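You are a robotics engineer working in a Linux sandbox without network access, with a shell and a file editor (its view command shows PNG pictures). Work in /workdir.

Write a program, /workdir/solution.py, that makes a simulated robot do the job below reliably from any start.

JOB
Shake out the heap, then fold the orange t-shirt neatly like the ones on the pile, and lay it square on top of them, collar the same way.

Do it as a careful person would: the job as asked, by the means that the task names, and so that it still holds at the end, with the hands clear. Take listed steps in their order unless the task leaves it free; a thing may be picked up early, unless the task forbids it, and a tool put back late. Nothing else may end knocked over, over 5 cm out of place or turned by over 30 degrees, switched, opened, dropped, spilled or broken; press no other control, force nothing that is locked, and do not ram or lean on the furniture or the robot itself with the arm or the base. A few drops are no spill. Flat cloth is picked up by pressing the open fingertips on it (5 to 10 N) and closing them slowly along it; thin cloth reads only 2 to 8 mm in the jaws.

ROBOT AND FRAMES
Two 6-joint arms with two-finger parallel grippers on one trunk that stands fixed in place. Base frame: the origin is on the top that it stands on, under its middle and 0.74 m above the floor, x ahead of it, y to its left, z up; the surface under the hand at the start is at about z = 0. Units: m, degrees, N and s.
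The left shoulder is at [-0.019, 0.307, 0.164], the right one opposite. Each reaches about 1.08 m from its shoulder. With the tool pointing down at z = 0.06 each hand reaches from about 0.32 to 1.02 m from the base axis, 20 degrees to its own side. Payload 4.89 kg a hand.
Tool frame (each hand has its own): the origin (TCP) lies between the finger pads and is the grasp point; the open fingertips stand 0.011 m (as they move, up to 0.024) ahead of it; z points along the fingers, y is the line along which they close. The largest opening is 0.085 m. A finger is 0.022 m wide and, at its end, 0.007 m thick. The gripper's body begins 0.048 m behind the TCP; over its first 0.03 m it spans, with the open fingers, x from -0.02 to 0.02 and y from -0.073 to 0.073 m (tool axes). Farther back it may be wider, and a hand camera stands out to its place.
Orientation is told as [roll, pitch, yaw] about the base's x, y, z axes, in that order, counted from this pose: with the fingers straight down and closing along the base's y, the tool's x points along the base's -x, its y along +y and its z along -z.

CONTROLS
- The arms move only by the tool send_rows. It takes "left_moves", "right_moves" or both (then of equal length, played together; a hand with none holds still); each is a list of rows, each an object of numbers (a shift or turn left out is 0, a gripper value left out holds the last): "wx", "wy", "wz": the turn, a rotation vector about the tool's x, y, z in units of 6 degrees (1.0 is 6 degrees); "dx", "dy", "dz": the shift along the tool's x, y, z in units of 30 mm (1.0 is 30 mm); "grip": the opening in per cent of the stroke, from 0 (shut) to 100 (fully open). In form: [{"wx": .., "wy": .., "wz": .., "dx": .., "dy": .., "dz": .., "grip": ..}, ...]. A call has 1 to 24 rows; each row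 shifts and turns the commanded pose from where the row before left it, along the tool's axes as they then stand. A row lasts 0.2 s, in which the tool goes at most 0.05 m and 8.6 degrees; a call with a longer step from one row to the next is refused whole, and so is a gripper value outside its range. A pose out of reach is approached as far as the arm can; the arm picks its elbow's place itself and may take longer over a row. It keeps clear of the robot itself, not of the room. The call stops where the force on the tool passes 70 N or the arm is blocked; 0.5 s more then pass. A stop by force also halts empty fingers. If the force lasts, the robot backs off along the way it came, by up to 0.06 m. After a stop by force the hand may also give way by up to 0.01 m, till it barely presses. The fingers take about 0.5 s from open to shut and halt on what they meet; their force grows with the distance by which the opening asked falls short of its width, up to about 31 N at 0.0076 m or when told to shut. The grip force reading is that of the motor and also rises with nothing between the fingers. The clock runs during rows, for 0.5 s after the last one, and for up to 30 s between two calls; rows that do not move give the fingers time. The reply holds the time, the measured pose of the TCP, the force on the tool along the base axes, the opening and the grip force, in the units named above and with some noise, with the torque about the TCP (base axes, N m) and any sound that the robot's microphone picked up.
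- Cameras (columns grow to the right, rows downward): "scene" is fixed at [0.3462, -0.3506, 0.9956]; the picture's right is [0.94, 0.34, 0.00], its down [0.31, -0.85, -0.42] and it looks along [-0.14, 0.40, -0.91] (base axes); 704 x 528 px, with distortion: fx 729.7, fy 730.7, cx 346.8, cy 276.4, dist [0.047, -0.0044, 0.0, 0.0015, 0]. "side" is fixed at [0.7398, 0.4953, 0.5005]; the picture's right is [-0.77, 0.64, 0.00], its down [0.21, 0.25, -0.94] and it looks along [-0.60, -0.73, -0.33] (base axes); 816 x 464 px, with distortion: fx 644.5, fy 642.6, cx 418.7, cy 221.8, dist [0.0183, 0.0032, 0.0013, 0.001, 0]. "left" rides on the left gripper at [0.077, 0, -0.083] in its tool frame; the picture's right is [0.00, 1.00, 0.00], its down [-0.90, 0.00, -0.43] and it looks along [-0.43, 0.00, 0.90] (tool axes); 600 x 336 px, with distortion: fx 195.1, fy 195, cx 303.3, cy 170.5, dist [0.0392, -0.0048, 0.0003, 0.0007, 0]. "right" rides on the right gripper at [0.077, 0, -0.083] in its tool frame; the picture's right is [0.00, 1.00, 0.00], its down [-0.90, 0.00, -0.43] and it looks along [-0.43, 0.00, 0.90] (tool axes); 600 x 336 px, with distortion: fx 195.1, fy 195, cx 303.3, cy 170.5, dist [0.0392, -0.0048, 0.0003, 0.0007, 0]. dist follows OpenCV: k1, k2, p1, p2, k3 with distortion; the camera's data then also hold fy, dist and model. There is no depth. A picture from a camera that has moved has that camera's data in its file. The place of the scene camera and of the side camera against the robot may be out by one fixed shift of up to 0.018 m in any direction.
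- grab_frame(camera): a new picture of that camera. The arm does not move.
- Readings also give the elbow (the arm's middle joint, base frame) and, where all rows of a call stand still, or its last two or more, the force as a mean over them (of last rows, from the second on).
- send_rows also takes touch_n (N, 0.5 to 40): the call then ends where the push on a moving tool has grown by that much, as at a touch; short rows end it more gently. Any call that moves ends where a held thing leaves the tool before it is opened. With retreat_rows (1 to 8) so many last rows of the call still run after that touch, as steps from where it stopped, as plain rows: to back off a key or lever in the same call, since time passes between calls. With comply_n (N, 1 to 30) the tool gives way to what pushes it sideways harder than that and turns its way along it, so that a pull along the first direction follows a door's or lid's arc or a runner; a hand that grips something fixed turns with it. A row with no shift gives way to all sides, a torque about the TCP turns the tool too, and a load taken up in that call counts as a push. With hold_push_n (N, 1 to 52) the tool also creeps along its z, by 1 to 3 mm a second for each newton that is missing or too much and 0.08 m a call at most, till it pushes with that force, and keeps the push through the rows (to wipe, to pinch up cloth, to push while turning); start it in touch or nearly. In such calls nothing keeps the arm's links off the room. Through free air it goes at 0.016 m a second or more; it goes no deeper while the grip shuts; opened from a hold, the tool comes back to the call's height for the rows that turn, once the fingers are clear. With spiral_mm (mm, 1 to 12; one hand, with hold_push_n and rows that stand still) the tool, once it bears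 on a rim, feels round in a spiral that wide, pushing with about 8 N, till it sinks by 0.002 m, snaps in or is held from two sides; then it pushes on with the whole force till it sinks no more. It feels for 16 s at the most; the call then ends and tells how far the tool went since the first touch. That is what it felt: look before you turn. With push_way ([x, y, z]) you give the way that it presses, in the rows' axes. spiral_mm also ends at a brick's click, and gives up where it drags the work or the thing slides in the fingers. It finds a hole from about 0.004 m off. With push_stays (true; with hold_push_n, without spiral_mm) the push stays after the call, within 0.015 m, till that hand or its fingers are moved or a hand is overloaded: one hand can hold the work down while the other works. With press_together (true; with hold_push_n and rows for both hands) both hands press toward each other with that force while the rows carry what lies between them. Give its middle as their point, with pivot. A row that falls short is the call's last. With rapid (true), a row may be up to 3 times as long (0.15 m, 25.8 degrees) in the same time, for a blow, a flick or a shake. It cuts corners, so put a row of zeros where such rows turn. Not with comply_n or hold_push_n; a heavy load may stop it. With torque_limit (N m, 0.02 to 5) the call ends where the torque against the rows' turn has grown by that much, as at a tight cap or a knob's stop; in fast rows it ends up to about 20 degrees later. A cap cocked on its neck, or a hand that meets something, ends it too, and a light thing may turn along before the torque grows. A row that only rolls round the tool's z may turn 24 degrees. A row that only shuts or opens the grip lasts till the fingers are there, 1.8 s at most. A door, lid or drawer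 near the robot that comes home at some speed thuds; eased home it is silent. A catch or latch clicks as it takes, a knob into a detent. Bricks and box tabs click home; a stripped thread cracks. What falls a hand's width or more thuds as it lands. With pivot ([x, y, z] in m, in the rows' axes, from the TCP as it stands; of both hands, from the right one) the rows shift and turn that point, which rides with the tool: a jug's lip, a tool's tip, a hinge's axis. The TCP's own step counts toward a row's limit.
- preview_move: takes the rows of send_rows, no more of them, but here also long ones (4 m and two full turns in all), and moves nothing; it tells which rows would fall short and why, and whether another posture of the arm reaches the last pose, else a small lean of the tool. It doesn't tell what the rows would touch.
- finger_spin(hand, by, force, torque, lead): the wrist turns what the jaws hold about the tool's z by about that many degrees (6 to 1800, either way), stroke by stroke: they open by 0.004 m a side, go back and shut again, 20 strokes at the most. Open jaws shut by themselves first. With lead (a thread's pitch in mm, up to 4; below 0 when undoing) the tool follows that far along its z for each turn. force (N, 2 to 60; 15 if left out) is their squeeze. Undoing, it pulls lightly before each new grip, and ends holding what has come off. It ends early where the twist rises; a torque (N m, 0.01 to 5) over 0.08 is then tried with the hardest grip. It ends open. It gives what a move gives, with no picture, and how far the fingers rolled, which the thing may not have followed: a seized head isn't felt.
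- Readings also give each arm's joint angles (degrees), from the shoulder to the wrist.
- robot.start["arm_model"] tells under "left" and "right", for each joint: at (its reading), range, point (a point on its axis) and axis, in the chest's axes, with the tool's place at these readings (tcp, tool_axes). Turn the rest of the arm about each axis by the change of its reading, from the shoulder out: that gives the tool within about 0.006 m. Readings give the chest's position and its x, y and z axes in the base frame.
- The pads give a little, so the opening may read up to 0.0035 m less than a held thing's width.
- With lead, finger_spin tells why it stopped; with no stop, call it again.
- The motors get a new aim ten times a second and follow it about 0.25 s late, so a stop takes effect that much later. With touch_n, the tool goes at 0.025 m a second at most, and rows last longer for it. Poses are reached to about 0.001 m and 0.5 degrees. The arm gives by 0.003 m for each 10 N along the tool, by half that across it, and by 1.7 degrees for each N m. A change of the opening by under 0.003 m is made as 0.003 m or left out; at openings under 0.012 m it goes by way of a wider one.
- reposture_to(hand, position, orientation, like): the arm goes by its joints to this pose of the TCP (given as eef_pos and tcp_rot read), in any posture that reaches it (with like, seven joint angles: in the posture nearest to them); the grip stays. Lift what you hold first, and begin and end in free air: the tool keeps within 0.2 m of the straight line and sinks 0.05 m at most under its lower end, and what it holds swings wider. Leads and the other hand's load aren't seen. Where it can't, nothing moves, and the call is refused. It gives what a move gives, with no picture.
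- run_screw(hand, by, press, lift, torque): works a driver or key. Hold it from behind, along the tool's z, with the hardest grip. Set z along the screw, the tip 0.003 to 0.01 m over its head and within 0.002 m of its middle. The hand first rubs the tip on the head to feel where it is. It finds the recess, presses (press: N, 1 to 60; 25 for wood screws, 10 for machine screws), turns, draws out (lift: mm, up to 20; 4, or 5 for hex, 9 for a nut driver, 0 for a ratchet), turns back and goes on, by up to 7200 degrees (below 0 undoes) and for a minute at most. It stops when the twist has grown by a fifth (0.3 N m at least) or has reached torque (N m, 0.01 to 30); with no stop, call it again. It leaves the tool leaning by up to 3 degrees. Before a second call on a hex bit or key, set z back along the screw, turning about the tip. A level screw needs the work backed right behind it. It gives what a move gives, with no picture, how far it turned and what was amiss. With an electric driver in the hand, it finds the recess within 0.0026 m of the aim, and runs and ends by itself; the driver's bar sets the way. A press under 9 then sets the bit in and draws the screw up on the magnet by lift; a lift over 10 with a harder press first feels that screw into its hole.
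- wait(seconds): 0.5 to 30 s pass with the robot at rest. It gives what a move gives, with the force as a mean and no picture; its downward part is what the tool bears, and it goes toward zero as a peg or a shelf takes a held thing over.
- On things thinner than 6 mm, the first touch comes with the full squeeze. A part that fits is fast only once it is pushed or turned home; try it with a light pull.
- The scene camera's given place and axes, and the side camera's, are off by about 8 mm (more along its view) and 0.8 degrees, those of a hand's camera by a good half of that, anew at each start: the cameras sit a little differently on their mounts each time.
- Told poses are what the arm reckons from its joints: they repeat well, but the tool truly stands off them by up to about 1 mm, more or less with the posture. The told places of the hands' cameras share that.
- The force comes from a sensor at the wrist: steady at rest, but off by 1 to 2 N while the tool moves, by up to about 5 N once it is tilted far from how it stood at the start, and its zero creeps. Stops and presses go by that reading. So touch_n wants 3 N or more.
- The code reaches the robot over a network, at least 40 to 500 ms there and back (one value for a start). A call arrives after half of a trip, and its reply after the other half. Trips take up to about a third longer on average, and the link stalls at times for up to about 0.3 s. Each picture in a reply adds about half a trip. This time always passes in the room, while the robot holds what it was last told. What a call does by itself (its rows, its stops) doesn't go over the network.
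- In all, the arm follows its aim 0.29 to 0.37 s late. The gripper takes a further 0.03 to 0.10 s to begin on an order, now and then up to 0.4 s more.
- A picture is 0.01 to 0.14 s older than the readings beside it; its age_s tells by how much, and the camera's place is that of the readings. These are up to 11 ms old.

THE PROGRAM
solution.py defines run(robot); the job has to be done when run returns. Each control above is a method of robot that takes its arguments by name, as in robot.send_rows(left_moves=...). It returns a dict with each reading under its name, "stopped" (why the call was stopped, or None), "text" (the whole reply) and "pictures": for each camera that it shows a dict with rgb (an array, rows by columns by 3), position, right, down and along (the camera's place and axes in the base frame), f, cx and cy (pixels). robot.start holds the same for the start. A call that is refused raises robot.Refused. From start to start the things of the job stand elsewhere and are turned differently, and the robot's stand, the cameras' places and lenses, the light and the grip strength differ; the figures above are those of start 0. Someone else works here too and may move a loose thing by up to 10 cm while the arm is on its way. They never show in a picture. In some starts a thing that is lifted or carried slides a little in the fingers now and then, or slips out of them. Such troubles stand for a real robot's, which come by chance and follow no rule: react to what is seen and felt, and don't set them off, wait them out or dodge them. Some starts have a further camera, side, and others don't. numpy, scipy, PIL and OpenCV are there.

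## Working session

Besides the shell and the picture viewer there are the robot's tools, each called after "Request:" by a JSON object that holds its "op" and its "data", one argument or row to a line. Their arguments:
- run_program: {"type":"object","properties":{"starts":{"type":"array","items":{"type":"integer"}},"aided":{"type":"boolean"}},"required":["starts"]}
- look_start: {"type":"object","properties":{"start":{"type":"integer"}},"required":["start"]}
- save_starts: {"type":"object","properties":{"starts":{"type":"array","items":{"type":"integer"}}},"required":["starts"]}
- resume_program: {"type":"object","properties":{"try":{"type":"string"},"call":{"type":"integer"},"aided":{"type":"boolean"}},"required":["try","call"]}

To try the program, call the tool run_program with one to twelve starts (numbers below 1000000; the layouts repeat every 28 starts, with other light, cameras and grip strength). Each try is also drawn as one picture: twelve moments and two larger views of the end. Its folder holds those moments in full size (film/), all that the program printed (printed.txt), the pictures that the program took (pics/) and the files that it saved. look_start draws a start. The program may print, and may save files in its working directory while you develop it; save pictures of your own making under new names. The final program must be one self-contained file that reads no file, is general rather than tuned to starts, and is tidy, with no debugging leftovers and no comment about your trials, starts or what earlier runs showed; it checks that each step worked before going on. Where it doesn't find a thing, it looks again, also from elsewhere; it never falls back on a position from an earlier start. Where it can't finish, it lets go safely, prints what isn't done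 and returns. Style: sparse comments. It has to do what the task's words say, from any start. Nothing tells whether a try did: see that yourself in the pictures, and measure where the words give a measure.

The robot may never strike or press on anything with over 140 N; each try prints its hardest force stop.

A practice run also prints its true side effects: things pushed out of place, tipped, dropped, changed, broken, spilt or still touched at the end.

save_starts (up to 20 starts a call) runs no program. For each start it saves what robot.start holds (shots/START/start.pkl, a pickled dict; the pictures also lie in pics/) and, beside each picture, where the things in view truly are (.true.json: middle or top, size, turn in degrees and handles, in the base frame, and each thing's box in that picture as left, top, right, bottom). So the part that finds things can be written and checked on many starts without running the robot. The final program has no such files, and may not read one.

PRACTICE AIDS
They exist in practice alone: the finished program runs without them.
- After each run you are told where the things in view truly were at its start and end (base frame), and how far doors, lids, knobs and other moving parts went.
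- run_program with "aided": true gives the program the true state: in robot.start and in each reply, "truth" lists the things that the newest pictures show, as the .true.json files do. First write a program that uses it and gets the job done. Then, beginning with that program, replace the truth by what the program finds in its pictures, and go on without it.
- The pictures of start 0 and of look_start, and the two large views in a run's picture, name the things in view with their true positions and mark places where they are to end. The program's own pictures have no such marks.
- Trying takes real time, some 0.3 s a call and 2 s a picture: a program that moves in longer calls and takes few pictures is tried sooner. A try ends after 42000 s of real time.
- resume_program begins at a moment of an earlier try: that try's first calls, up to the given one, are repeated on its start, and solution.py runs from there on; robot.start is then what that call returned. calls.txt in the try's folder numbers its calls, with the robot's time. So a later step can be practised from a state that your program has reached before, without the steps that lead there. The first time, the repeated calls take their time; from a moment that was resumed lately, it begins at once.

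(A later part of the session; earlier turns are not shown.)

```bash
cd /workdir; cat dev/p_job.py
```

```text
# ------------------------------------------------------------------- the job

FOLD = 0.19     # from the print to the half fold
REACH = 1.095   # from a shoulder to the fingertips, stretched out
P = dict(collar=0.27, line=0.14, end=0.02, hang=0.247, over_collar=0.015, over_end=0.026, low=0.028, bow=0.015, edge=0.019,
         turn=65, bite=0.012, jaw=0.045, cast=7, flat=1, rev=0.395, tuck=0.595, out=0.15, drop=-0.1)


def again(step, *args):
    """Repeat a step, which looks anew each time, while its pinch misses."""
    for _ in range(3):
        with contextlib.suppress(Missed):
            return step(*args)
    raise Failed("the cloth could not be pinched")


class Job:
    def __init__(self, robot):
        self.rig = Hands(robot)
        self.left_to_do = "the shirt is neither shaken out, folded nor on the pile"
        self.on_pile, self.sleeve = False, None

    def pile_corners(self, margin=0.0):
        return self.pile(*np.array([[1, 1, -1, -1], [1, -1, 1, -1]]) * (self.size[:, None] / 2 + margin))

    def chart(self, pic, z=0.004):
        """A picture on the table's plane, without the pile and without what lies past the edge."""
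        chart = Chart(pic, z)
        eye, corners = at(pic["position"]), self.pile_corners(0.015)
        outline = np.vstack([corners, eye + (corners - eye) * pic["position"][2] / (pic["position"][2] - self.top)])
        hidden = np.zeros(GRID.shape[:2], np.uint8)
        cv2.fillConvexPoly(hidden, cv2.convexHull(((outline[:, :2] - GRID[0, 0]) / CELL)[:, ::-1].astype(np.int32)), 1)
        free = (hidden == 0) & (self.table.local(GRID)[0] < self.edge)
        chart.cloth, chart.seen, chart.bare = chart.cloth & free, chart.seen & free, chart.bare & free
        return chart

    def shirt(self, charts, region=True):
        found = patches(merged(charts)[0] & region)
        if not found:
            raise OutOfReach("the shirt is not in view")
        return found[0]

    # -- finding the things

    def survey(self):
        rig, pics = self.rig, []
        for place in ((0.36, 0.2, 0.45), (0.46, 0.25, 0.55), (0.3, 0.3, 0.6)):
            spots = {h: np.array(place) * [1, rig.arm[h].side, 1] for h in HANDS}
            yaws = {h: bearing(spots[h] - rig.arm[h].base) for h in HANDS}
            rig.travel({h: (spots[h], spin(heading(yaws[h] - 90), -10) @ down(yaws[h])) for h in HANDS})
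            pics += [rig.photo(h) for h in HANDS]
            found = patches(merged([Chart(pic, 0.03) for pic in pics[-2:]])[0], 0.015)
            if len(found) >= 2:
                contrast, normal, self.edge = table_edge([Chart(pic, 0.0) for pic in pics], GRID[found[0] | found[1]])
                if contrast > 0.006:
                    break
        else:
            raise Failed("the table's edge, the pile and the heap were not all found")
        pile, self.heap = (at(GRID[patch].mean(0)) for patch in found[:2])
        self.side = 1 if np.cross(pile, normal)[2] > 0 else -1
        self.near = "right" if self.side > 0 else "left"
        self.table = Frame((0, 0), bearing(normal), self.side)
        self.middle = self.table(self.edge - 0.245, -0.235)
        rig.rim = normal, self.edge
        rig.park(OTHER[self.near])
        self.gauge(pile)
        self.feel_top()

    def outline(self, pic):
        chart = Chart(pic, self.top)
        for patch in patches(chart.cloth, 0.05):
            misfit, frame, length, width = fit_folded(chart.cloth, chart.bare, patch)
            contrast, mark = find_print(chart, patch, frame.angle + np.arange(-8, 9, 2))
            if misfit < 0.006 and contrast > 0.1:
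                return frame, np.array([length, width]), mark
        raise Failed("the pile was not recognised")

    def gauge(self, place):
        """Measure the pile from three sides, which also gives its height and the camera's own error."""
        rig, hand = self.rig, self.near
        self.top = 0.03
        out = bearing(place - rig.arm[hand].base)
        first = rig.view(hand, place, out + self.side * np.array([90, 75, 60]))
        p, axes = rig.pose[hand]
        aside = [{hand: (p + 0.16 * heading(out + turn), axes)} for turn in (180, 135, -135, 0, 90, -90)]
        rig.travel(next(filter(rig.joints, aside), aside[0]))
        second = rig.photo(hand)
        eyes = at(first["position"] - second["position"])
        marks = self.outline(first)[2].origin - self.outline(second)[2].origin
        shrink = eyes @ eyes / (eyes @ (eyes - marks))
        self.top = float(np.clip(first["position"][2] - shrink * (first["position"][2] - self.top), 0.015, 0.1))
        third = rig.view(hand, place, out - self.side * np.array([90, 75, 60]))
        error = self.outline(third)[0].origin - self.outline(first)[0].origin
        rig.bias[hand] = np.linalg.lstsq((axes - rig.pose[hand][1])[:2], error[:2], rcond=0.2)[0]
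        self.pile, self.size, self.mark = self.outline(dict(third, position=third["position"] + rig.pose[hand][1] @ rig.bias[hand]))
        self.held = 1 if self.pile.left @ self.pile.origin < 0 else -1

    def feel_top(self):
        """The pile's height by touch, which is surer than by sight."""
        rig, hand = self.rig, self.near
        axes, ahead = down(bearing(self.pile.origin - rig.arm[hand].base)), fingertips(rig.opening(hand))
        rig.travel({hand: (at(self.pile.origin, self.top + ahead + 0.03), axes)})
        rig.send()
        rig.glide({hand: (at(self.pile.origin, self.top + ahead - 0.015), axes)}, speed=0.03)
        rig.play(touch_n=3.5)
        self.level = np.clip(rig.pose[hand][0][2] - ahead, self.top - 0.01, self.top + 0.015)
        print("level", rig.pose[hand][0][2] - ahead, self.top)
        rig.lift((hand,), 0.1)

    def print_on_pile(self, height, reach):
        self.rig.park(OTHER[self.near])
        chart = Chart(self.rig.view(self.near, self.pile.origin), height)
        return chart, *find_print(chart, self.mark.box(-reach, reach, -reach, reach), self.mark.angle + np.arange(-30, 31, 2))

    def track_pile(self):
        """Look whether the pile still lies where it lay, and follow it if not."""
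        _, contrast, mark = self.print_on_pile(self.top, 0.13)
        if contrast < 0.11:
            raise Failed("the top of the pile is not clear")
        turn = mark.angle - self.mark.angle
        if np.linalg.norm(mark.origin - self.mark.origin) > 0.009 or abs(turn) > 2.5:
            self.pile, self.mark = Frame(mark(*self.mark.local(self.pile.origin)), self.pile.angle + turn), mark

    # -- shaking out

    def find_heap(self, hand):
        for place in (self.heap, self.middle, self.table(0.1, -0.4), self.table(0.25, 0.1)):
            with contextlib.suppress(Failed):
                return self.shirt([self.chart(self.rig.view(hand, place), 0.012)])
        raise Failed("the shirt was not found on the table")

    def take_heap(self, hand, way=None):
        """Pinch the part of the shirt that sticks out most, or else the one that lies farthest that way."""
        self.rig.park(OTHER[hand])
        patch = self.find_heap(hand)
        self.heap = at(GRID[patch].mean(0))
        if way is None:
            core = ndimage.distance_transform_edt(patch)
            merit = ndimage.distance_transform_edt(~morph(patch, cv2.MORPH_OPEN, min(0.065, 0.8 * CELL * core.max()))) * CELL
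        else:
            merit = GRID @ way[:2]
        self.pinch_tip(hand, patch, merit, 0.014, 0.07)

    def pinch_tip(self, hand, patch, merit, bite, width):
        """Pinch the best tip of a patch that the hand can get at."""
        merit = merit.copy()
        for _ in range(6):
            tip, out = extreme(patch, merit)
            spot = tip - bite * out
            fingers = spot + np.outer([-1, 1], out) * (width / 2 + 0.005)
            off_pile = (np.abs(self.pile.local(fingers)) - self.size[:, None] / 2).max(0).min()
            if off_pile > 0.012 and self.table.local(tip)[0] < self.edge - 0.02:
                with contextlib.suppress(OutOfReach):
                    return self.rig.pinch({hand: (spot, out)}, width)
            merit[np.linalg.norm(GRID - tip[:2], axis=2) < 0.05] = merit.min()
        raise OutOfReach("the cloth lies out of reach")

    def take_back(self):
        """Pinch the shirt on the pile by a shoulder."""
        hand = "right" if self.held > 0 else "left"
        chart, contrast, mark = self.print_on_pile(self.top + 0.025, 0.13)
        frame = mark if contrast > 0.11 else self.pile
        self.rig.park(OTHER[hand])
        self.rig.pinch({hand: (frame(0.1, 0.08 * self.held, self.level), frame.left)}, feel=True)

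    def get_hold(self, keeper):
        """Have the shirt in just one hand, and tell which."""
        rig, sleeve = self.rig, self.sleeve
        self.sleeve = None
        if not any(rig.holds(h) for h in HANDS):
            for hand in HANDS:
                rig.free(hand)
            if self.on_pile:
                again(self.take_back)
            else:
                again(self.take_heap, *sleeve or (keeper,))
        self.on_pile, self.heap = False, self.middle
        keeper = keeper if rig.holds(keeper) else OTHER[keeper]
        rig.free(OTHER[keeper])
        rig.park(OTHER[keeper])
        return keeper

    def take_tip(self, hand):
        """Shake the shirt in one hand, trail it on the table, and pinch its end with the other."""
        rig, other = self.rig, OTHER[hand]
        way = Frame(self.middle, 55 * rig.arm[hand].side)

        def trail(back, height, end):
            rig.park(other)
            rig.carry({hand: at(rig.tip(hand), max(rig.tip(hand)[2] + 0.02, 0.13))}, {hand: way(-0.02, 0, 0.82)}, speed=0.4)
            rig.shake((hand,))
            rig.carry({hand: way(back, 0, height)}, speed=0.3)
            rig.settle()
            rig.carry({hand: way(end - 0.18, 0, 0.24)}, {hand: way(end, 0, 0.2)})
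            again(pinch_end)

        def pinch_end():
            chart = self.chart(rig.view(other, way(-0.1), avoid=capsules((way(-0.1), rig.tip(hand), 0.07))))
            patch = self.shirt([chart], way.box(-0.4, 0.4, -0.25, 0.25))
            self.pinch_tip(other, patch, np.linalg.norm(GRID - rig.tip(hand)[:2], axis=2), P["bite"], P["jaw"])

        try:
            trail(-0.26, 0.78, 0.5)
        except OutOfReach:
            trail(-0.24, 0.58, 0.27)

    def hem_corners(self, patch):
        """The near corners of the shirt as (left, right), if a straight hem runs between them."""
        x, y = GRID[..., 0], GRID[..., 1]
        left, right = (extreme(patch, side * y - x)[0] for side in (1, -1))
        hem = Frame((left + right) / 2, bearing(left - right) - 90)
        half = np.linalg.norm(left - right) / 2
        filled = patch[hem.box(0.015, 0.07, -half, half)].mean() if half > 0.05 else 0
        straight = hem.local(GRID[patch])[0].min() > -0.045
        return (left, right) if 0.2 < half < 0.27 and abs(hem.angle) < 18 and filled > 0.85 and straight else None

    def lower_end(self, charts):
        return self.shirt(charts, Frame(self.middle, 0).box(-0.25, 0.12, -0.36, 0.36))

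    def spread(self, keeper):
        """From corner to corner, till the shirt hangs by its sleeves and its hem can be laid out."""
        rig, bench = self.rig, Frame(self.middle, 0)

        def lay_out(width):
            rig.bring(bench, width, (0.05, 0.6))
            rig.shake(HANDS)
            rig.bring(bench, width, (-0.1, 0.535), (0.1, 0.345), (0.22, 0.305))

        def hem_shows():
            with contextlib.suppress(OutOfReach):
                return self.hem_corners(self.lower_end([self.chart(rig.photo(h)) for h in HANDS]))

        def pinch_corner(hand):
            patch = self.lower_end([self.chart(rig.view(hand, bench(-0.05)))])
            self.pinch_tip(hand, patch, -GRID @ unit([1, -0.25 * rig.arm[hand].side]), 0.02, 0.055)

        for swaps_left in (3, 2, 1, 0):
            rig.lift(HANDS, 0.1)
            rig.bring(bench, min(rig.span()[1], 0.62), (0.05, 0.6), speed=0.35)
            width = rig.stretch()
            print("width", round(width, 3))
            # The taut width tells the hold: along one side, sleeve to sleeve, or diagonally.
            if 0.575 < width < 0.725:
                for _ in range(3):
                    lay_out(width)
                    if hem_shows():
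                        rig.bring(bench, 0.3, (0.16, 0.18))
                        rig.bring(bench, 0.26, (0.14, 0.08))
                        return rig.release(HANDS, 0.06)
            else:
                lay_out(width - 0.05)
            if swaps_left:
                hand = keeper if width < 0.575 else OTHER[keeper]
                side = rig.arm[hand].side
                rig.carry({hand: bench(0.12, 0.17 * side, 0.08), OTHER[hand]: bench(0.22, -0.3 * side, 0.23)})
                rig.release((hand,), 0.06)
                again(pinch_corner, hand)
        raise Failed("the shirt did not open out")

    def take_hem(self):
        rig = self.rig
        rig.park(self.near)
        corners = self.hem_corners(self.lower_end([self.chart(rig.view(OTHER[self.near], self.middle - [0.05, 0, 0]))]))
        if corners is None:
            raise Failed("the hem does not lie straight")
        hem = Frame(corners[1], bearing(corners[0] - corners[1]) - 90)
        rig.pinch({"left": (corners[0] + 0.016 * hem.ahead - 0.022 * hem.left, hem.ahead),
                   "right": (hem(0.016, 0.022), hem.ahead)})

    def lay_flat(self):
        """Shake the shirt by its hem and draw it out flat; then lay it with the collar tucked under, so that little overhangs."""
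        rig, edge = self.rig, self.edge
        beside = -self.table.local(self.pile_corners())[1].max()
        lane = Frame(self.table(0, -np.clip(beside - 0.265, 0.17, 0.235)), self.table.angle)
        width = min(rig.span()[1], 0.43) - 0.005
        rig.lift(HANDS, 0.1)
        rig.bring(lane, width, (0.22, 0.73), speed=0.35)
        rig.shake(HANDS)
        rig.settle()
        if P["flat"]:
            rig.bring(lane, width, (0.1, 0.69), (0.1, 0.66), (0.42, 0.39), (0.67, 0.22))
            rig.settle()
            self.flat_moment()
            rig.bring(lane, width, (0.45, 0.45), (0.24, 0.72), speed=0.35)
            rig.settle()
        turn = max(edge - P["rev"], 0.05)
        rig.bring(lane, width, (turn + 0.12, 0.7), (turn, P["tuck"]), speed=0.2)
        rig.settle()
        rig.bring(lane, width, (turn + 0.25, 0.375), (edge + P["out"], 0.09), (edge + 0.085, P["drop"]))
        rig.release(HANDS, 0.05, 0.15 - P["drop"])
        return lane

    def flat_moment(self):
        pass

    # -- folding

    def read_flat(self, lane):
        """The frame in the middle of the line for the half fold, looking to the hem."""
        self.rig.park(OTHER[self.near])
        chart = self.chart(self.rig.view(self.near, lane(self.edge - 0.22)))
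        contrast, mark = find_print(chart, lane.box(0.03, self.edge - FOLD - 0.02, -0.08, 0.08), lane.angle + np.arange(-14, 15, 2))
        print("flat", round(contrast, 2), np.round(lane.local(mark.origin), 3), round(mark.angle - lane.angle, 1))
        if contrast < 0.11:
            self.sleeve = OTHER[self.near], unit(-self.table.left - 0.4 * self.table.ahead)
            raise Failed("the shirt does not lie with its print up")
        return centred(chart, Frame(mark.origin + FOLD * lane.ahead, mark.angle), np.arange(-0.04, 0.05, 0.008))

    def bench(self):
        """Where the half-folded shirt fits best between mast, pile, arms and table edge."""
        angle = self.table.angle + (self.side * P["turn"] if self.held == self.side else 180)
        base = self.rig.arm[self.near].base
        body = np.mgrid[0:0.33:7j, -BODY:BODY:9j].reshape(2, -1)

        def margin(frame):
            a, b = frame.local((0.025, 0))
            ends = np.abs(self.pile.local(frame(*body))) - self.size[:, None] / 2
            return min(np.hypot(max(a - 0.37, 0), max(abs(b) - BODY, 0)) - 0.06,
                       np.linalg.norm(np.maximum(ends, 0), axis=0).min() - 0.02,
                       min(self.edge - self.table.local(frame(0.02, side * 0.17))[0] for side in (1, -1)),
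                       (self.edge + 0.07 - max(self.table.local(frame(0.3, side * BODY))[0] for side in (1, -1))) / 2,
                       min(np.linalg.norm((frame(0, side * 0.19) - base)[:2]) for side in (1, -1)) - 0.265)

        return max((Frame((x, y), angle) for x in np.arange(0.25, 0.55, 0.01) for y in np.arange(-0.3, 0.3, 0.01)), key=margin)

    def halve(self, lane, bench):
        """Lift the shirt by the line of its half fold and lay it down with the collar half on top."""
        rig, crease = self.rig, self.read_flat(lane)
        back, width, hang = Frame(bench.origin, bench.angle + 180), 0.39, FOLD + 0.16

        def fold():
            rig.bring(rig.span()[0], width, (-0.01, 0.08), (-0.03, hang + 0.08), speed=0.3, square=False)
            rig.settle()
            rig.bring(back, width, (-0.2, hang + 0.1), speed=0.3, square=False)
            rig.shake(HANDS, 1, 0.08)
            rig.bring(back, width, (-hang - 0.01, hang + 0.04), square=False)
            rig.settle()
            rig.bring(back, width, (-hang + 0.02, hang - 0.01), (-0.2, 0.22), (-0.09, 0.11), (-0.012, 0.012), speed=0.2, square=False)

        rig.pinch({h: (crease(0, rig.arm[h].side * width / 2), crease.ahead) for h in HANDS}, play=10, then=fold)
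        fold()
        rig.release(HANDS, 0.04)

    def read_half(self, bench):
        """Frames in the middle of the folded end and of the print, both looking to the collar."""
        self.rig.park(OTHER[self.near])
        chart = self.chart(self.rig.view(self.near, bench(0.17, 0.03 * self.held)), 0.006)
        contrast, mark = find_print(chart, bench.box(0.1, 0.27, -0.08, 0.08), bench.angle + np.arange(-14, 15, 2))
        across = np.arange(-0.16, 0.161, 0.01)
        line = line_fit(across, 0.08 + border(chart, mark(np.full_like(across, -0.08), across), -mark.ahead, 0.2))
        print("half", round(contrast, 2), np.round(bench.local(mark.origin), 3), round(mark.angle - bench.angle, 1), line)
        if contrast < 0.11 or line is None or abs(line[0] - FOLD) > 0.03 or abs(line[1]) > 0.16:
            self.sleeve = "right", bench.left
            raise Failed("the half fold did not come out flat and square")
        end = Frame(mark(-line[0], line[0] * line[1] / -2), mark.angle + np.degrees(line[1]))
        return centred(chart, end, np.arange(0.02, 0.055, 0.004)), mark

    def stack(self, bench):
        """Lift the shirt by the line of one side fold; laying it on the pile folds both sides under."""
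        rig, held, top, hang = self.rig, self.held, self.level, P["hang"]
        end, mark = self.read_half(bench)
        half = Frame(end.origin, bearing(mark.origin - end.origin))
        collar = "left" if held > 0 else "right"
        spots = {collar: half(P["collar"]) + held * P["line"] * mark.left, OTHER[collar]: half(P["end"]) + held * P["line"] * end.left}
        width = P["collar"] - P["end"]
        by_print = self.pile.local(self.mark.origin)[0] - half.local(mark.origin)[0]
        middle = (by_print - self.size[0] / 2) / 2 + 0.004 + P["end"] + width / 2
        lane = Frame(self.pile(middle, -held * self.size[1] / 2), self.pile.angle - 90 * held)
        beside = {h: rig.arm[h].side * width / 2 for h in HANDS}
        over = {h: P["over_collar" if h == collar else "over_end"] for h in HANDS}

        def within_reach(h, ahead, height):
            places = lane(ahead - np.arange(0, 0.2, 0.002), np.full(100, beside[h]), top + height)
            return places[(np.linalg.norm(places - rig.arm[h].base, axis=1) < REACH).argmax()]

        def outward(by):
            return {h: within_reach(h, over[h] - by, hang + over[h] + by) for h in HANDS}

        def homeward(t, bow):
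            return {h: within_reach(h, over[h] * (1 - t) - (self.size[1] - P["edge"]) * t,
                                    (hang + over[h]) * (1 - t) + P["low"] * t + P["bow"] * bow) for h in HANDS}

        # Where a hand cannot reach the far edge, the cloth's own swing carries it the rest of the way.
        short = max(over[h] - lane.local(place)[0] for h, place in outward(0).items())
        print("limit", short)

        def fold():
            rig.bring(rig.span()[0], width, (0.02, 0.1), (0.08, 0.56), speed=0.3, square=False)
            rig.shake(HANDS, 1, 0.06)
            rig.settle()
            rig.bring(lane, width, (-0.22, top + 0.53), square=False)
            rig.pause(2)
            rig.settle()
            rig.carry(outward(0.21), *([outward(short)] if short > 0.004 else []), outward(0), speed=max(0.16, P["cast"] * short), square=False)
            rig.settle()
            rig.carry(homeward(0.2, -0.7), homeward(0.5, 0.5), homeward(0.8, 1), homeward(1, 0), speed=0.12, square=False)

        rig.pinch({h: (spots[h], half.left) for h in HANDS}, play=10, then=fold, thick=collar)
        fold()
        rig.send()
        self.on_pile = True
        rig.release(HANDS, 0.04, 0.12)

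    def check(self):
        """The print has to lie over that of the pile, with no cloth beyond the pile's outline."""
        chart, contrast, mark = self.print_on_pile(self.top + 0.025, 0.06)
        a, b = self.size / 2 + 0.03
        beyond = patches(chart.cloth & ~self.pile.box(-a, a, -b, b) & self.pile.box(-a - 0.08, a + 0.08, -b - 0.08, b + 0.08), 0.0004)
        print("check", contrast, self.mark.local(mark.origin), mark.angle - self.mark.angle, len(beyond))
        if contrast < 0.1 or np.abs(self.mark.local(mark.origin)).max() > 0.028 or abs(mark.angle - self.mark.angle) > 8 or beyond:
            raise Failed("the shirt does not lie neat and square on the pile")

    # -- the whole

    def attempt(self, keeper):
        keeper = self.get_hold(keeper)
        self.left_to_do = "the shirt is neither shaken out, folded nor on the pile"
        self.take_tip(keeper)
        self.spread(keeper)
        again(self.take_hem)
        lane, bench = self.lay_flat(), self.bench()
        self.left_to_do = "the shirt is not folded and not on the pile"
        again(self.halve, lane, bench)
        self.track_pile()
        again(self.stack, bench)
        self.left_to_do = "the shirt is on the pile, but not neatly"
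        self.check()

    def let_go(self):
        """Set down whatever is held in the middle of the table, and clear the hands away."""
        rig = self.rig
        with contextlib.suppress(Failed):
            rig.forget()
            for hand in [h for h in HANDS if rig.holds(h)][:1]:
                rig.free(OTHER[hand])
                rig.park(OTHER[hand])
                rig.carry({hand: rig.tip(hand) + 0.15 * UP}, {hand: at(self.middle, 0.8)}, {hand: at(self.middle, 0.12)})
                rig.send()
        for hand in HANDS:
            with contextlib.suppress(Failed):
                rig.forget()
                rig.free(hand)
                rig.park(hand)
                rig.send()

    def run(self):
        self.survey()
        for setbacks in range(12):
            began = self.rig.reply["time_s"]
            try:
                return self.attempt(HANDS[setbacks // 2 % 2])
            except Failed as trouble:
                if setbacks == 11 or self.rig.reply["time_s"] > 800:
                    raise
                print("Starting over:", trouble)
                if self.rig.reply["time_s"] < began + 8:
                    self.let_go()
                self.rig.forget()


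def run(robot):
    job = Job(robot)
    try:
        job.run()
    except Failed as trouble:
        job.let_go()
        print(f"Not done: {job.left_to_do} ({trouble}).")
```

```bash
cd /workdir; cat dev/p_hand.py; cat dev/p_rig.py
```

```text
# ------------------------------------------------------------- cloth handling

def fingertips(width):
    """How far the fingertips stand ahead of the TCP at this opening."""
    return np.sqrt(0.0575 ** 2 - (width / 2 - 0.005) ** 2) - 0.0335


class Hands(Rig):
    def __init__(self, robot):
        super().__init__(robot)
        self.bias = {h: np.zeros(3) for h in HANDS}

    def fingers(self, hands, width, rows=3):
        self.grip.update({h: width / 0.00085 for h in hands})
        self.pause(rows, hands)

    def photo(self, hand):
        pic = self.look(hand)
        return dict(pic, position=pic["position"] + self.pose[hand][1] @ self.bias[hand])

    def view_pose(self, hand, target, yaw, back=0.0, height=0.5):
        axes = spin(heading(yaw - 90), np.degrees(np.arctan2(back, height)) - 15) @ down(yaw)
        return at(target, height) - back * heading(yaw) - axes @ [0.077, 0, -0.083], axes

    def view(self, hand, target, yaws=(), avoid=None):
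        """Take a picture from above a place."""
        self.grip[hand] = 100.0
        things = np.vstack([MAST, swollen(self.body(OTHER[hand]), APART), capsules() if avoid is None else avoid])
        straight = bearing(at(target) - self.arm[hand].base)
        options = []
        for k, yaw in enumerate([*yaws, *straight + np.array([0, -30, 30, -60, 60, -90, 90])]):
            for back in (0.0, 0.08, 0.16, 0.24):
                pose = self.view_pose(hand, target, yaw, back)
                cost = 0.3 * k + 20 * (k >= len(yaws)) + (back / 0.07) ** 2
                options.append((self.strain(hand, pose, things)[0] + cost, pose))
        self.travel({hand: min(options, key=lambda o: o[0])[1]}, avoid)
        return self.photo(hand)

    def park(self, hand):
        p = np.array([0.42, 0.5 * self.arm[hand].side, 0.38])
        if np.linalg.norm(self.pose[hand][0] - p) > 0.02:
            self.travel({hand: (p, down(bearing(p - self.arm[hand].base)))})

    def carry(self, *legs, speed=0.24, square=True):
        """Lead held cloth through places; the jaws turn into line with it, or else keep their angle to it."""
        hands = list(legs[0])
        places = [{h: self.tip(h) for h in hands}]
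        for leg in legs:
            here = places[-1]
            count = 1 + int(max(np.linalg.norm(leg[h] - here[h]) for h in hands) / 0.13)
            places += [{h: here[h] + (leg[h] - here[h]) * k / count for h in hands} for k in range(1, count + 1)]
        paths = {}
        for h in hands:
            yaw, paths[h] = bearing(-self.upright[h][:, 0]), []
            for last, place in zip(places, places[1:]):
                out = bearing(place[h] - self.arm[h].base)
                line, before = (bearing(p[OTHER[h]] - p[h]) if len(hands) == 2 else out for p in (place, last))
                yaw = wrapped(yaw, out)
                yaw += np.clip(wrapped(line, out) - yaw, -30, 30) if square else wrapped(line - before)
                paths[h].append((place[h], down(yaw)))
        self.steer(paths, speed)

    def span(self):
        """The frame midway between both hands that has the left one on its left, and their distance."""
        left, right = self.tip("left"), self.tip("right")
        return Frame((left + right) / 2, bearing(left - right) - 90), np.linalg.norm(left - right)

    def bring(self, frame, width, *stations, **options):
        """Carry with both hands level and that far apart, through stations (ahead, height) in a frame."""
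        here, apart = self.span()
        height, turn = self.tip("left")[2], frame.angle - here.angle
        count = 1 + int(abs(wrapped(turn)) / 20)
        legs = []
        for t in np.arange(1, count) / count:
            between = Frame(here.origin + t * (frame(stations[0][0]) - here.origin), here.angle + t * wrapped(turn))
            half = (apart + t * (width - apart)) / 2
            legs.append({h: between(0, half * self.arm[h].side, height + t * (stations[0][1] - height)) for h in HANDS})
        legs += [{h: frame(a, width / 2 * self.arm[h].side, z) for h in HANDS} for a, z in stations]
        self.carry(*legs, **options)

    def lift(self, hands, by, speed=0.24):
        self.glide({h: (self.pose[h][0] + by * UP, self.pose[h][1]) for h in hands}, speed=speed)

    def shake(self, hands, times=2, depth=0.13):
        for by in (-depth, depth) * times:
            self.lift(hands, by, 0.72)
            self.pause(1, hands)

    def stretch(self):
        """Move both hands apart till the cloth between them is taut; gives their distance."""
        frame, width = self.span()
        slack = None
        while True:
            self.pause(3)
            self.send()
            pull = (self.force("right") - self.force("left")) @ frame.left / 2
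            slack = min(pull, 1.1) if slack is None else slack
            if pull > slack + 1.7 or width > 0.76:
                return width
            step = 0.04 if pull < slack + 0.9 else 0.025
            width += step
            self.glide({h: (p + step / 2 * self.arm[h].side * frame.left, axes) for h, (p, axes) in self.pose.items()})

    def grasps(self, spots, height, play):
        """Poses to pinch at the spots {hand: (place, closing direction)}, the best first."""
        options = {h: [] for h in spots}
        for h, (place, jaw) in spots.items():
            for flip, yaw, tilt in itertools.product((90, -90), (0, -play / 2, play / 2, -play, play), (0, -12, 12, -24, 24, -36, 36)):
                upright = down(bearing(jaw) + flip + yaw)
                axes = spin(upright[:, 1], tilt) @ upright
                pose = place + height * -axes[:, 2], axes
                cost, q = self.strain(h, pose, MAST)
                if q is not None:
                    if len(spots) == 2:
                        cost += 3 * (upright[:, 0] @ (spots[OTHER[h]][0] - place) > 0)
                    options[h].append((cost + (2 * yaw / play) ** 2 + (tilt / 18) ** 2 + (q[5] / 150) ** 2, pose, upright))
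            options[h] = sorted(options[h], key=lambda o: o[0])[:25]
        for choice in sorted(itertools.product(*options.values()), key=lambda c: sum(o[0] for o in c)):
            poses = {h: o[1] for h, o in zip(spots, choice)}
            if self.joints(poses) and self.joints({h: (p + 0.07 * UP, axes) for h, (p, axes) in poses.items()}):
                yield poses, {h: o[2] for h, o in zip(spots, choice)}

    def pinch(self, spots, width=0.055, play=30, then=None, feel=False, thick=None):
        """Press the open fingertips on the cloth and close them, in a way that lets `then` follow."""
        hands = tuple(spots)
        self.grip.update({h: width / 0.00085 for h in hands})
        tried = []
        for poses, upright in self.grasps(spots, fingertips(width) + 0.005, play):
            def rehearsal():
                self.grip.update({h: 0.0 for h in hands})
                self.pose, self.q, self.upright = {**self.pose, **poses}, self.joints(poses), {**self.upright, **upright}
                then()

            if sum(all(turn_between(upright[h], old[h]) < 90 for h in hands) for old in tried) < 2:
                tried.append(upright)
                if then is None or self.possible(rehearsal):
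                    with contextlib.suppress(Failed):
                        self.travel({h: (p + 0.06 * UP, axes) for h, (p, axes) in poses.items()})
                        break
        else:
            raise OutOfReach("the cloth lies out of reach")
        self.upright = {**self.upright, **upright}
        if feel:
            self.send()
            self.glide(poses, speed=0.1)
            self.play(touch_n=4)
        else:
            self.glide(poses, speed=0.2)
            self.send()
        self.pause(2, hands)
        for _ in range(3):
            start = {h: min(self.opening(h), width) for h in hands}
            for share in (0.8, 0.6, 0.4, 0.2, 0):
                self.grip.update({h: start[h] / 0.00085 * share for h in hands})
                self.pause(1, hands)
            if not self.play(hold_push_n=7):
                break
        if not all(self.holds(h) for h in hands) or thick and self.opening(thick) < 0.005:
            self.release(hands, width)
            raise Missed("the fingers did not catch the cloth")

    def release(self, hands, width=0.05, rise=0.1):
        if self.queue:
            self.send()
        self.fingers(hands, width)
        self.send()
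        self.carry({h: self.tip(h) + rise * UP for h in hands}, square=False)

    def free(self, hand):
        """Let go with this hand, and bring it up if it is low."""
        if self.grip[hand] == 0:
            self.fingers((hand,), 0.06)
            self.send()
        if self.tip(hand)[2] < 0.1:
            self.lift((hand,), 0.13 - self.tip(hand)[2])


# -------------------------------------------------------------------- motion

NIP = 0.02      # from the TCP to where pinched cloth leaves the fingers
APART = 0.018   # extra room between the two arms


class Rig:
    """Both arms: checked paths are queued as poses and sent as rows."""

    def __init__(self, robot):
        self.robot = robot
        chest = np.array(robot.start["chest position"])
        self.arm = {h: Arm(robot.start["arm_model"][h], chest) for h in HANDS}
        self.queue, self.upright = [], {}
        self.rim = (heading(0), np.inf)
        self.random = np.random.default_rng(0)
        self._read(robot.start)
        self.grip = {h: 100.0 * min(self.opening(h) / 0.085, 1) for h in HANDS}

    def _read(self, reply):
        self.reply = reply
        self.pose = {h: (np.array(reply[h + "_eef_pos"], float),
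                         Rotation.from_euler("xyz", reply[h + "_tcp_rot"], degrees=True).as_matrix() @ TOOL_DOWN)
                     for h in HANDS}
        self.sent = dict(self.pose)
        self.q = {h: np.delete(np.array(reply[h + "_joint angles"], float), 2) for h in HANDS}

    def opening(self, hand):
        return self.reply[hand + "_opening"]

    def force(self, hand):
        return np.array(self.reply[hand + "_wrist_force"], float)

    def tip(self, hand):
        return self.pose[hand][0] + NIP * self.pose[hand][1][:, 2]

    def holds(self, hand):
        return self.grip[hand] == 0 and self.opening(hand) > 0.0008

    def body(self, hand, q=None):
        return self.arm[hand].body(self.q[hand] if q is None else q, self.grip[hand] * 0.00085)

    def room(self, q, moving=HANDS, extra=None):
        things = MAST if extra is None else np.vstack([MAST, extra])
        width = {h: self.grip[h] * 0.00085 for h in HANDS}
        between = gaps(*(self.body(h, q[h]) for h in HANDS)).min() - APART
        return min(between, *(self.arm[h].room(q[h], width[h], things, self.rim) for h in moving))

    def joints(self, poses, least=0.005):
        """Joint angles of both arms for these poses, or None where out of reach or too tight."""
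        q = dict(self.q)
        for h, pose in poses.items():
            q[h] = self.arm[h].solve(*pose)
            if q[h] is None:
                return None
        return q if self.room(q, tuple(poses)) > least else None

    def _push(self, steps, rapid):
        for poses, q in steps:
            self.pose, self.q = {**self.pose, **poses}, q
            self.queue.append((rapid, {h: (*pose, self.grip[h]) for h, pose in poses.items()}))

    def _rows(self, hand, steps):
        p, axes = self.sent[hand]
        for step in steps:
            if hand not in step:
                yield {"dx": 0.0}
                continue
            shift = axes.T @ (step[hand][0] - p) / 0.03
            turn = Rotation.from_matrix(axes.T @ step[hand][1]).as_rotvec(degrees=True) / 6
            p, axes, grip = step[hand]
            yield dict(zip(("dx", "dy", "dz", "wx", "wy", "wz", "grip"), map(float, (*shift, *turn, grip))))

    def play(self, **options):
        """Send what is queued; tells why it stopped early, if it did."""
        runs = [list(run) for moving, run in itertools.groupby(self.queue, bool) if moving]
        self.queue, chunks = [], []
        for run in runs:
            calls = -(-len(run) // 24)
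            chunks += [run[k * len(run) // calls:(k + 1) * len(run) // calls] for k in range(calls)]
        for chunk in chunks:
            steps = [step for _, step in chunk]
            moves = {h + "_moves": list(self._rows(h, steps)) for h in HANDS if any(h in step for step in steps)}
            if any(rapid for rapid, _ in chunk):
                moves["rapid"] = True
            try:
                self._read(self.robot.send_rows(**moves, **options))
            except self.robot.Refused as refusal:
                raise Failed(str(refusal))
            if self.reply["stopped"]:
                return self.reply["stopped"]
        return None

    def send(self):
        stopped = self.play()
        if any(self.grip[h] == 0 and not self.holds(h) for h in HANDS):
            raise Failed("the cloth slipped out")
        if stopped:
            raise Failed(stopped)

    def forget(self):
        """Drop what is planned and start afresh from where the arms are."""
        self.queue = []
        self._read(self.robot.wait(seconds=0.5))
        self.grip = {h: 0.0 if 0.0008 < self.opening(h) < 0.02 else np.clip(self.opening(h) / 0.00085, 40, 100) for h in HANDS}
        self.upright = {h: down(bearing(axes[:, 1]) - 90) for h, (_, axes) in self.pose.items()}

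    def possible(self, action):
        """Plan an action without moving, to see whether the arms can do it."""
        saved = dict(self.pose), dict(self.q), dict(self.grip), dict(self.upright), list(self.queue)
        try:
            action()
            return True
        except Failed:
            return False
        finally:
            self.pose, self.q, self.grip, self.upright, self.queue = saved

    @staticmethod
    def _spaced(samples, step, turn):
        """Pick evenly spaced samples (poses, joints) so that no row is too long."""
        cost = [max(max(np.linalg.norm(b[0][h][0] - a[0][h][0]) / step, turn_between(a[0][h][1], b[0][h][1]) / turn,
                        np.abs(b[1][h] - a[1][h]).max() / (turn + 8)) for h in b[0])
                for a, b in zip(samples, samples[1:])]
        total = np.concatenate([[0], np.cumsum(np.maximum(cost, 1e-6))])
        count = max(int(np.ceil(total[-1] - 1e-6)), 1)
        picked = []
        for place in np.interp(np.linspace(0, total[-1], count + 1)[1:], total, np.arange(len(total))):
            k = min(int(place), len(samples) - 2)
            a, b, t = samples[k], samples[k + 1], place - k
            picked.append(({h: blend(a[0][h], b[0][h], t) for h in b[0]}, {h: a[1][h] + t * (b[1][h] - a[1][h]) for h in HANDS}))
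        return picked

    def trace(self, waypoints, start=None, least=0.005):
        """Samples along straight lines through the waypoints ({hand: pose}), or None."""
        here = start or {h: self.pose[h] for h in waypoints[0]}
        samples = [(here, self.q if start is None else self.joints(start, least))]
        if samples[0][1] is None:
            return None
        least = min(least, self.room(samples[0][1], tuple(here)) - 0.002)
        for goal in waypoints:
            count = 1 + int(max(np.linalg.norm(goal[h][0] - here[h][0]) / 0.03 + turn_between(goal[h][1], here[h][1]) / 8 for h in goal))
            for k in range(1, count + 1):
                poses = {h: blend(here[h], goal[h], k / count) for h in goal}
                q = self.joints(poses, least)
                if q is None or max(np.abs(q[h] - samples[-1][1][h]).max() for h in HANDS) > 45:
                    return None
                samples.append((poses, q))
            here = goal
        return samples

    def glide(self, *waypoints, speed=0.24):
        samples = self.trace(waypoints)
        if samples is None:
            raise Failed("no clear path")
        rapid = speed > 0.245
        self._push(self._spaced(samples, speed * 0.2, 20 if rapid else 8.2), rapid)

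    def travel(self, goals, avoid=None, speed=0.5):
        """Move in joint space round all obstacles to the given poses."""
        end = self.joints(goals)
        if end is None:
            raise Failed("pose out of reach")
        moving = tuple(goals)

        def room(q):
            return min(self.room(q, moving, avoid), *(self.arm[h].pose(q[h])[0][2] - 0.04 for h in moving))

        least = min(0.03, room(self.q) - 0.004, room(end) - 0.004)

        def leg(a, b):
            count = 2 + int(max(np.abs(b[h] - a[h]).max() for h in moving) / 3)
            path = [{h: a[h] + (b[h] - a[h]) * k / count for h in HANDS} for k in range(1, count + 1)]
            return path if all(room(q) > least for q in path[count // 2::-1] + path[count // 2:]) else None

        path = leg(self.q, end)
        for attempt in range(600):
            if path:
                break
            via = [dict(self.q), dict(self.q)]
            for h in moving:
                detour = self.random.normal(size=6) * (8 + attempt / 12) * np.array([1, 1, 1, 1, 0.5, 0.5])
                for q, t in zip(via, np.sort(self.random.uniform(0, 1, 2))):
                    q[h] = np.clip(self.q[h] + t * (end[h] - self.q[h]) + detour, self.arm[h].low + 5, self.arm[h].high - 5)
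                    q[h][2], q[h][4] = max(q[h][2], 22), np.clip(q[h][4], 20, 160)
            if all(room(q) > least for q in via):
                first = leg(self.q, via[0])
                last = first and leg(via[1], end)
                middle = last and leg(*via)
                path = middle and first + middle + last
        if not path:
            raise Failed("no way round")
        samples = [({h: self.arm[h].pose(q[h]) for h in moving}, q) for q in [self.q] + path]
        samples[0], samples[-1] = ({h: self.pose[h] for h in moving}, self.q), (goals, end)
        rapid = speed > 0.245
        self._push(self._spaced(samples, speed * 0.2, 20 if rapid else 8.2), rapid)

    def pause(self, rows, hands=HANDS):
        self._push([({h: self.pose[h] for h in hands}, self.q)] * rows, False)

    def settle(self):
        """End the call here, which leaves the cloth a moment to come to rest."""
        self.queue.append(None)

    def look(self, camera):
        self.send()
        return self.framed(self.robot.grab_frame(camera=camera)["pictures"], camera)

    def framed(self, pictures, camera):
        """A picture, with the parts of the robot that may stand in it."""
        bodies = [self.body(h)[:7 if h == camera else None] for h in HANDS]
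        return dict(pictures[camera], bodies=np.vstack(bodies))

    def strain(self, hand, pose, things):
        """How awkward a pose is, with its joint angles; infinite where it cannot be taken."""
        arm = self.arm[hand]
        q = arm.solve(*pose, margin=6)
        if q is None:
            return np.inf, None
        room = arm.room(q, self.grip[hand] * 0.00085, things, self.rim)
        if room < 0.008:
            return np.inf, None
        short = np.array([(0.035 - room) / 0.012, (36 - q[2]) / 8, (abs(q[4] - 90) - 50) / 10, (abs(q[5]) - 145) / 12])
        return (np.maximum(short, 0) ** 2).sum(), q

    def _tilts(self, hand, path, others):
        """The cheapest way to lean the tool along a path of upright poses."""
        arm = self.arm[hand]
        layer = [(0.0, self.pose[hand], self.q[hand], None)]
        for (p, axes), other in zip(path, others):
            out = unit(at(p - arm.base))
            things = MAST if other is None else np.vstack([MAST, other])
            before = np.array([node[2] for node in layer])
            spent = np.array([node[0] for node in layer])
            fresh = []
            for sideways in (0, -25, 25):
                for tilt in range(-36, 121, 12):
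                    leaning = spin(np.cross(out, UP), tilt) @ spin(out, sideways) @ axes
                    pose = p - NIP * leaning[:, 2], leaning
                    cost, q = self.strain(hand, pose, things)
                    if q is not None:
                        total = spent + (((before - q) / 35) ** 2).sum(1)
                        cost += ((tilt / 50) ** 2 + (sideways / 35) ** 2) * (4 if p[2] < 0.12 else 1)
                        fresh.append((total.min() + cost, pose, q, layer[total.argmin()]))
            if not fresh:
                return None
            layer = fresh
        node, nodes = min(layer, key=lambda n: n[0]), []
        while node[3] is not None:
            nodes.insert(0, node)
            node = node[3]
        return nodes

    def steer(self, paths, speed=0.24):
        """Lead the fingertips along paths of upright poses, leaning each tool as far as reach and room ask."""
        count = len(next(iter(paths.values())))
        for order in (list(paths), list(paths)[::-1]):
            plan = {}
            for h in order:
                o = OTHER[h]
                if o in plan:
                    others = [swollen(self.body(o, node[2]), APART) for node in plan[o]]
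                else:
                    others = [None if o in paths else swollen(self.body(o), APART)] * count
                plan[h] = self._tilts(h, paths[h], others)
                if plan[h] is None:
                    break
            else:
                waypoints = [{h: plan[h][k][1] for h in paths} for k in range(count)]
                if self.trace(waypoints):
                    self.upright = {**self.upright, **{h: paths[h][-1][1] for h in paths}}
                    return self.glide(*waypoints, speed=speed)
        raise Failed("no clear path")
```

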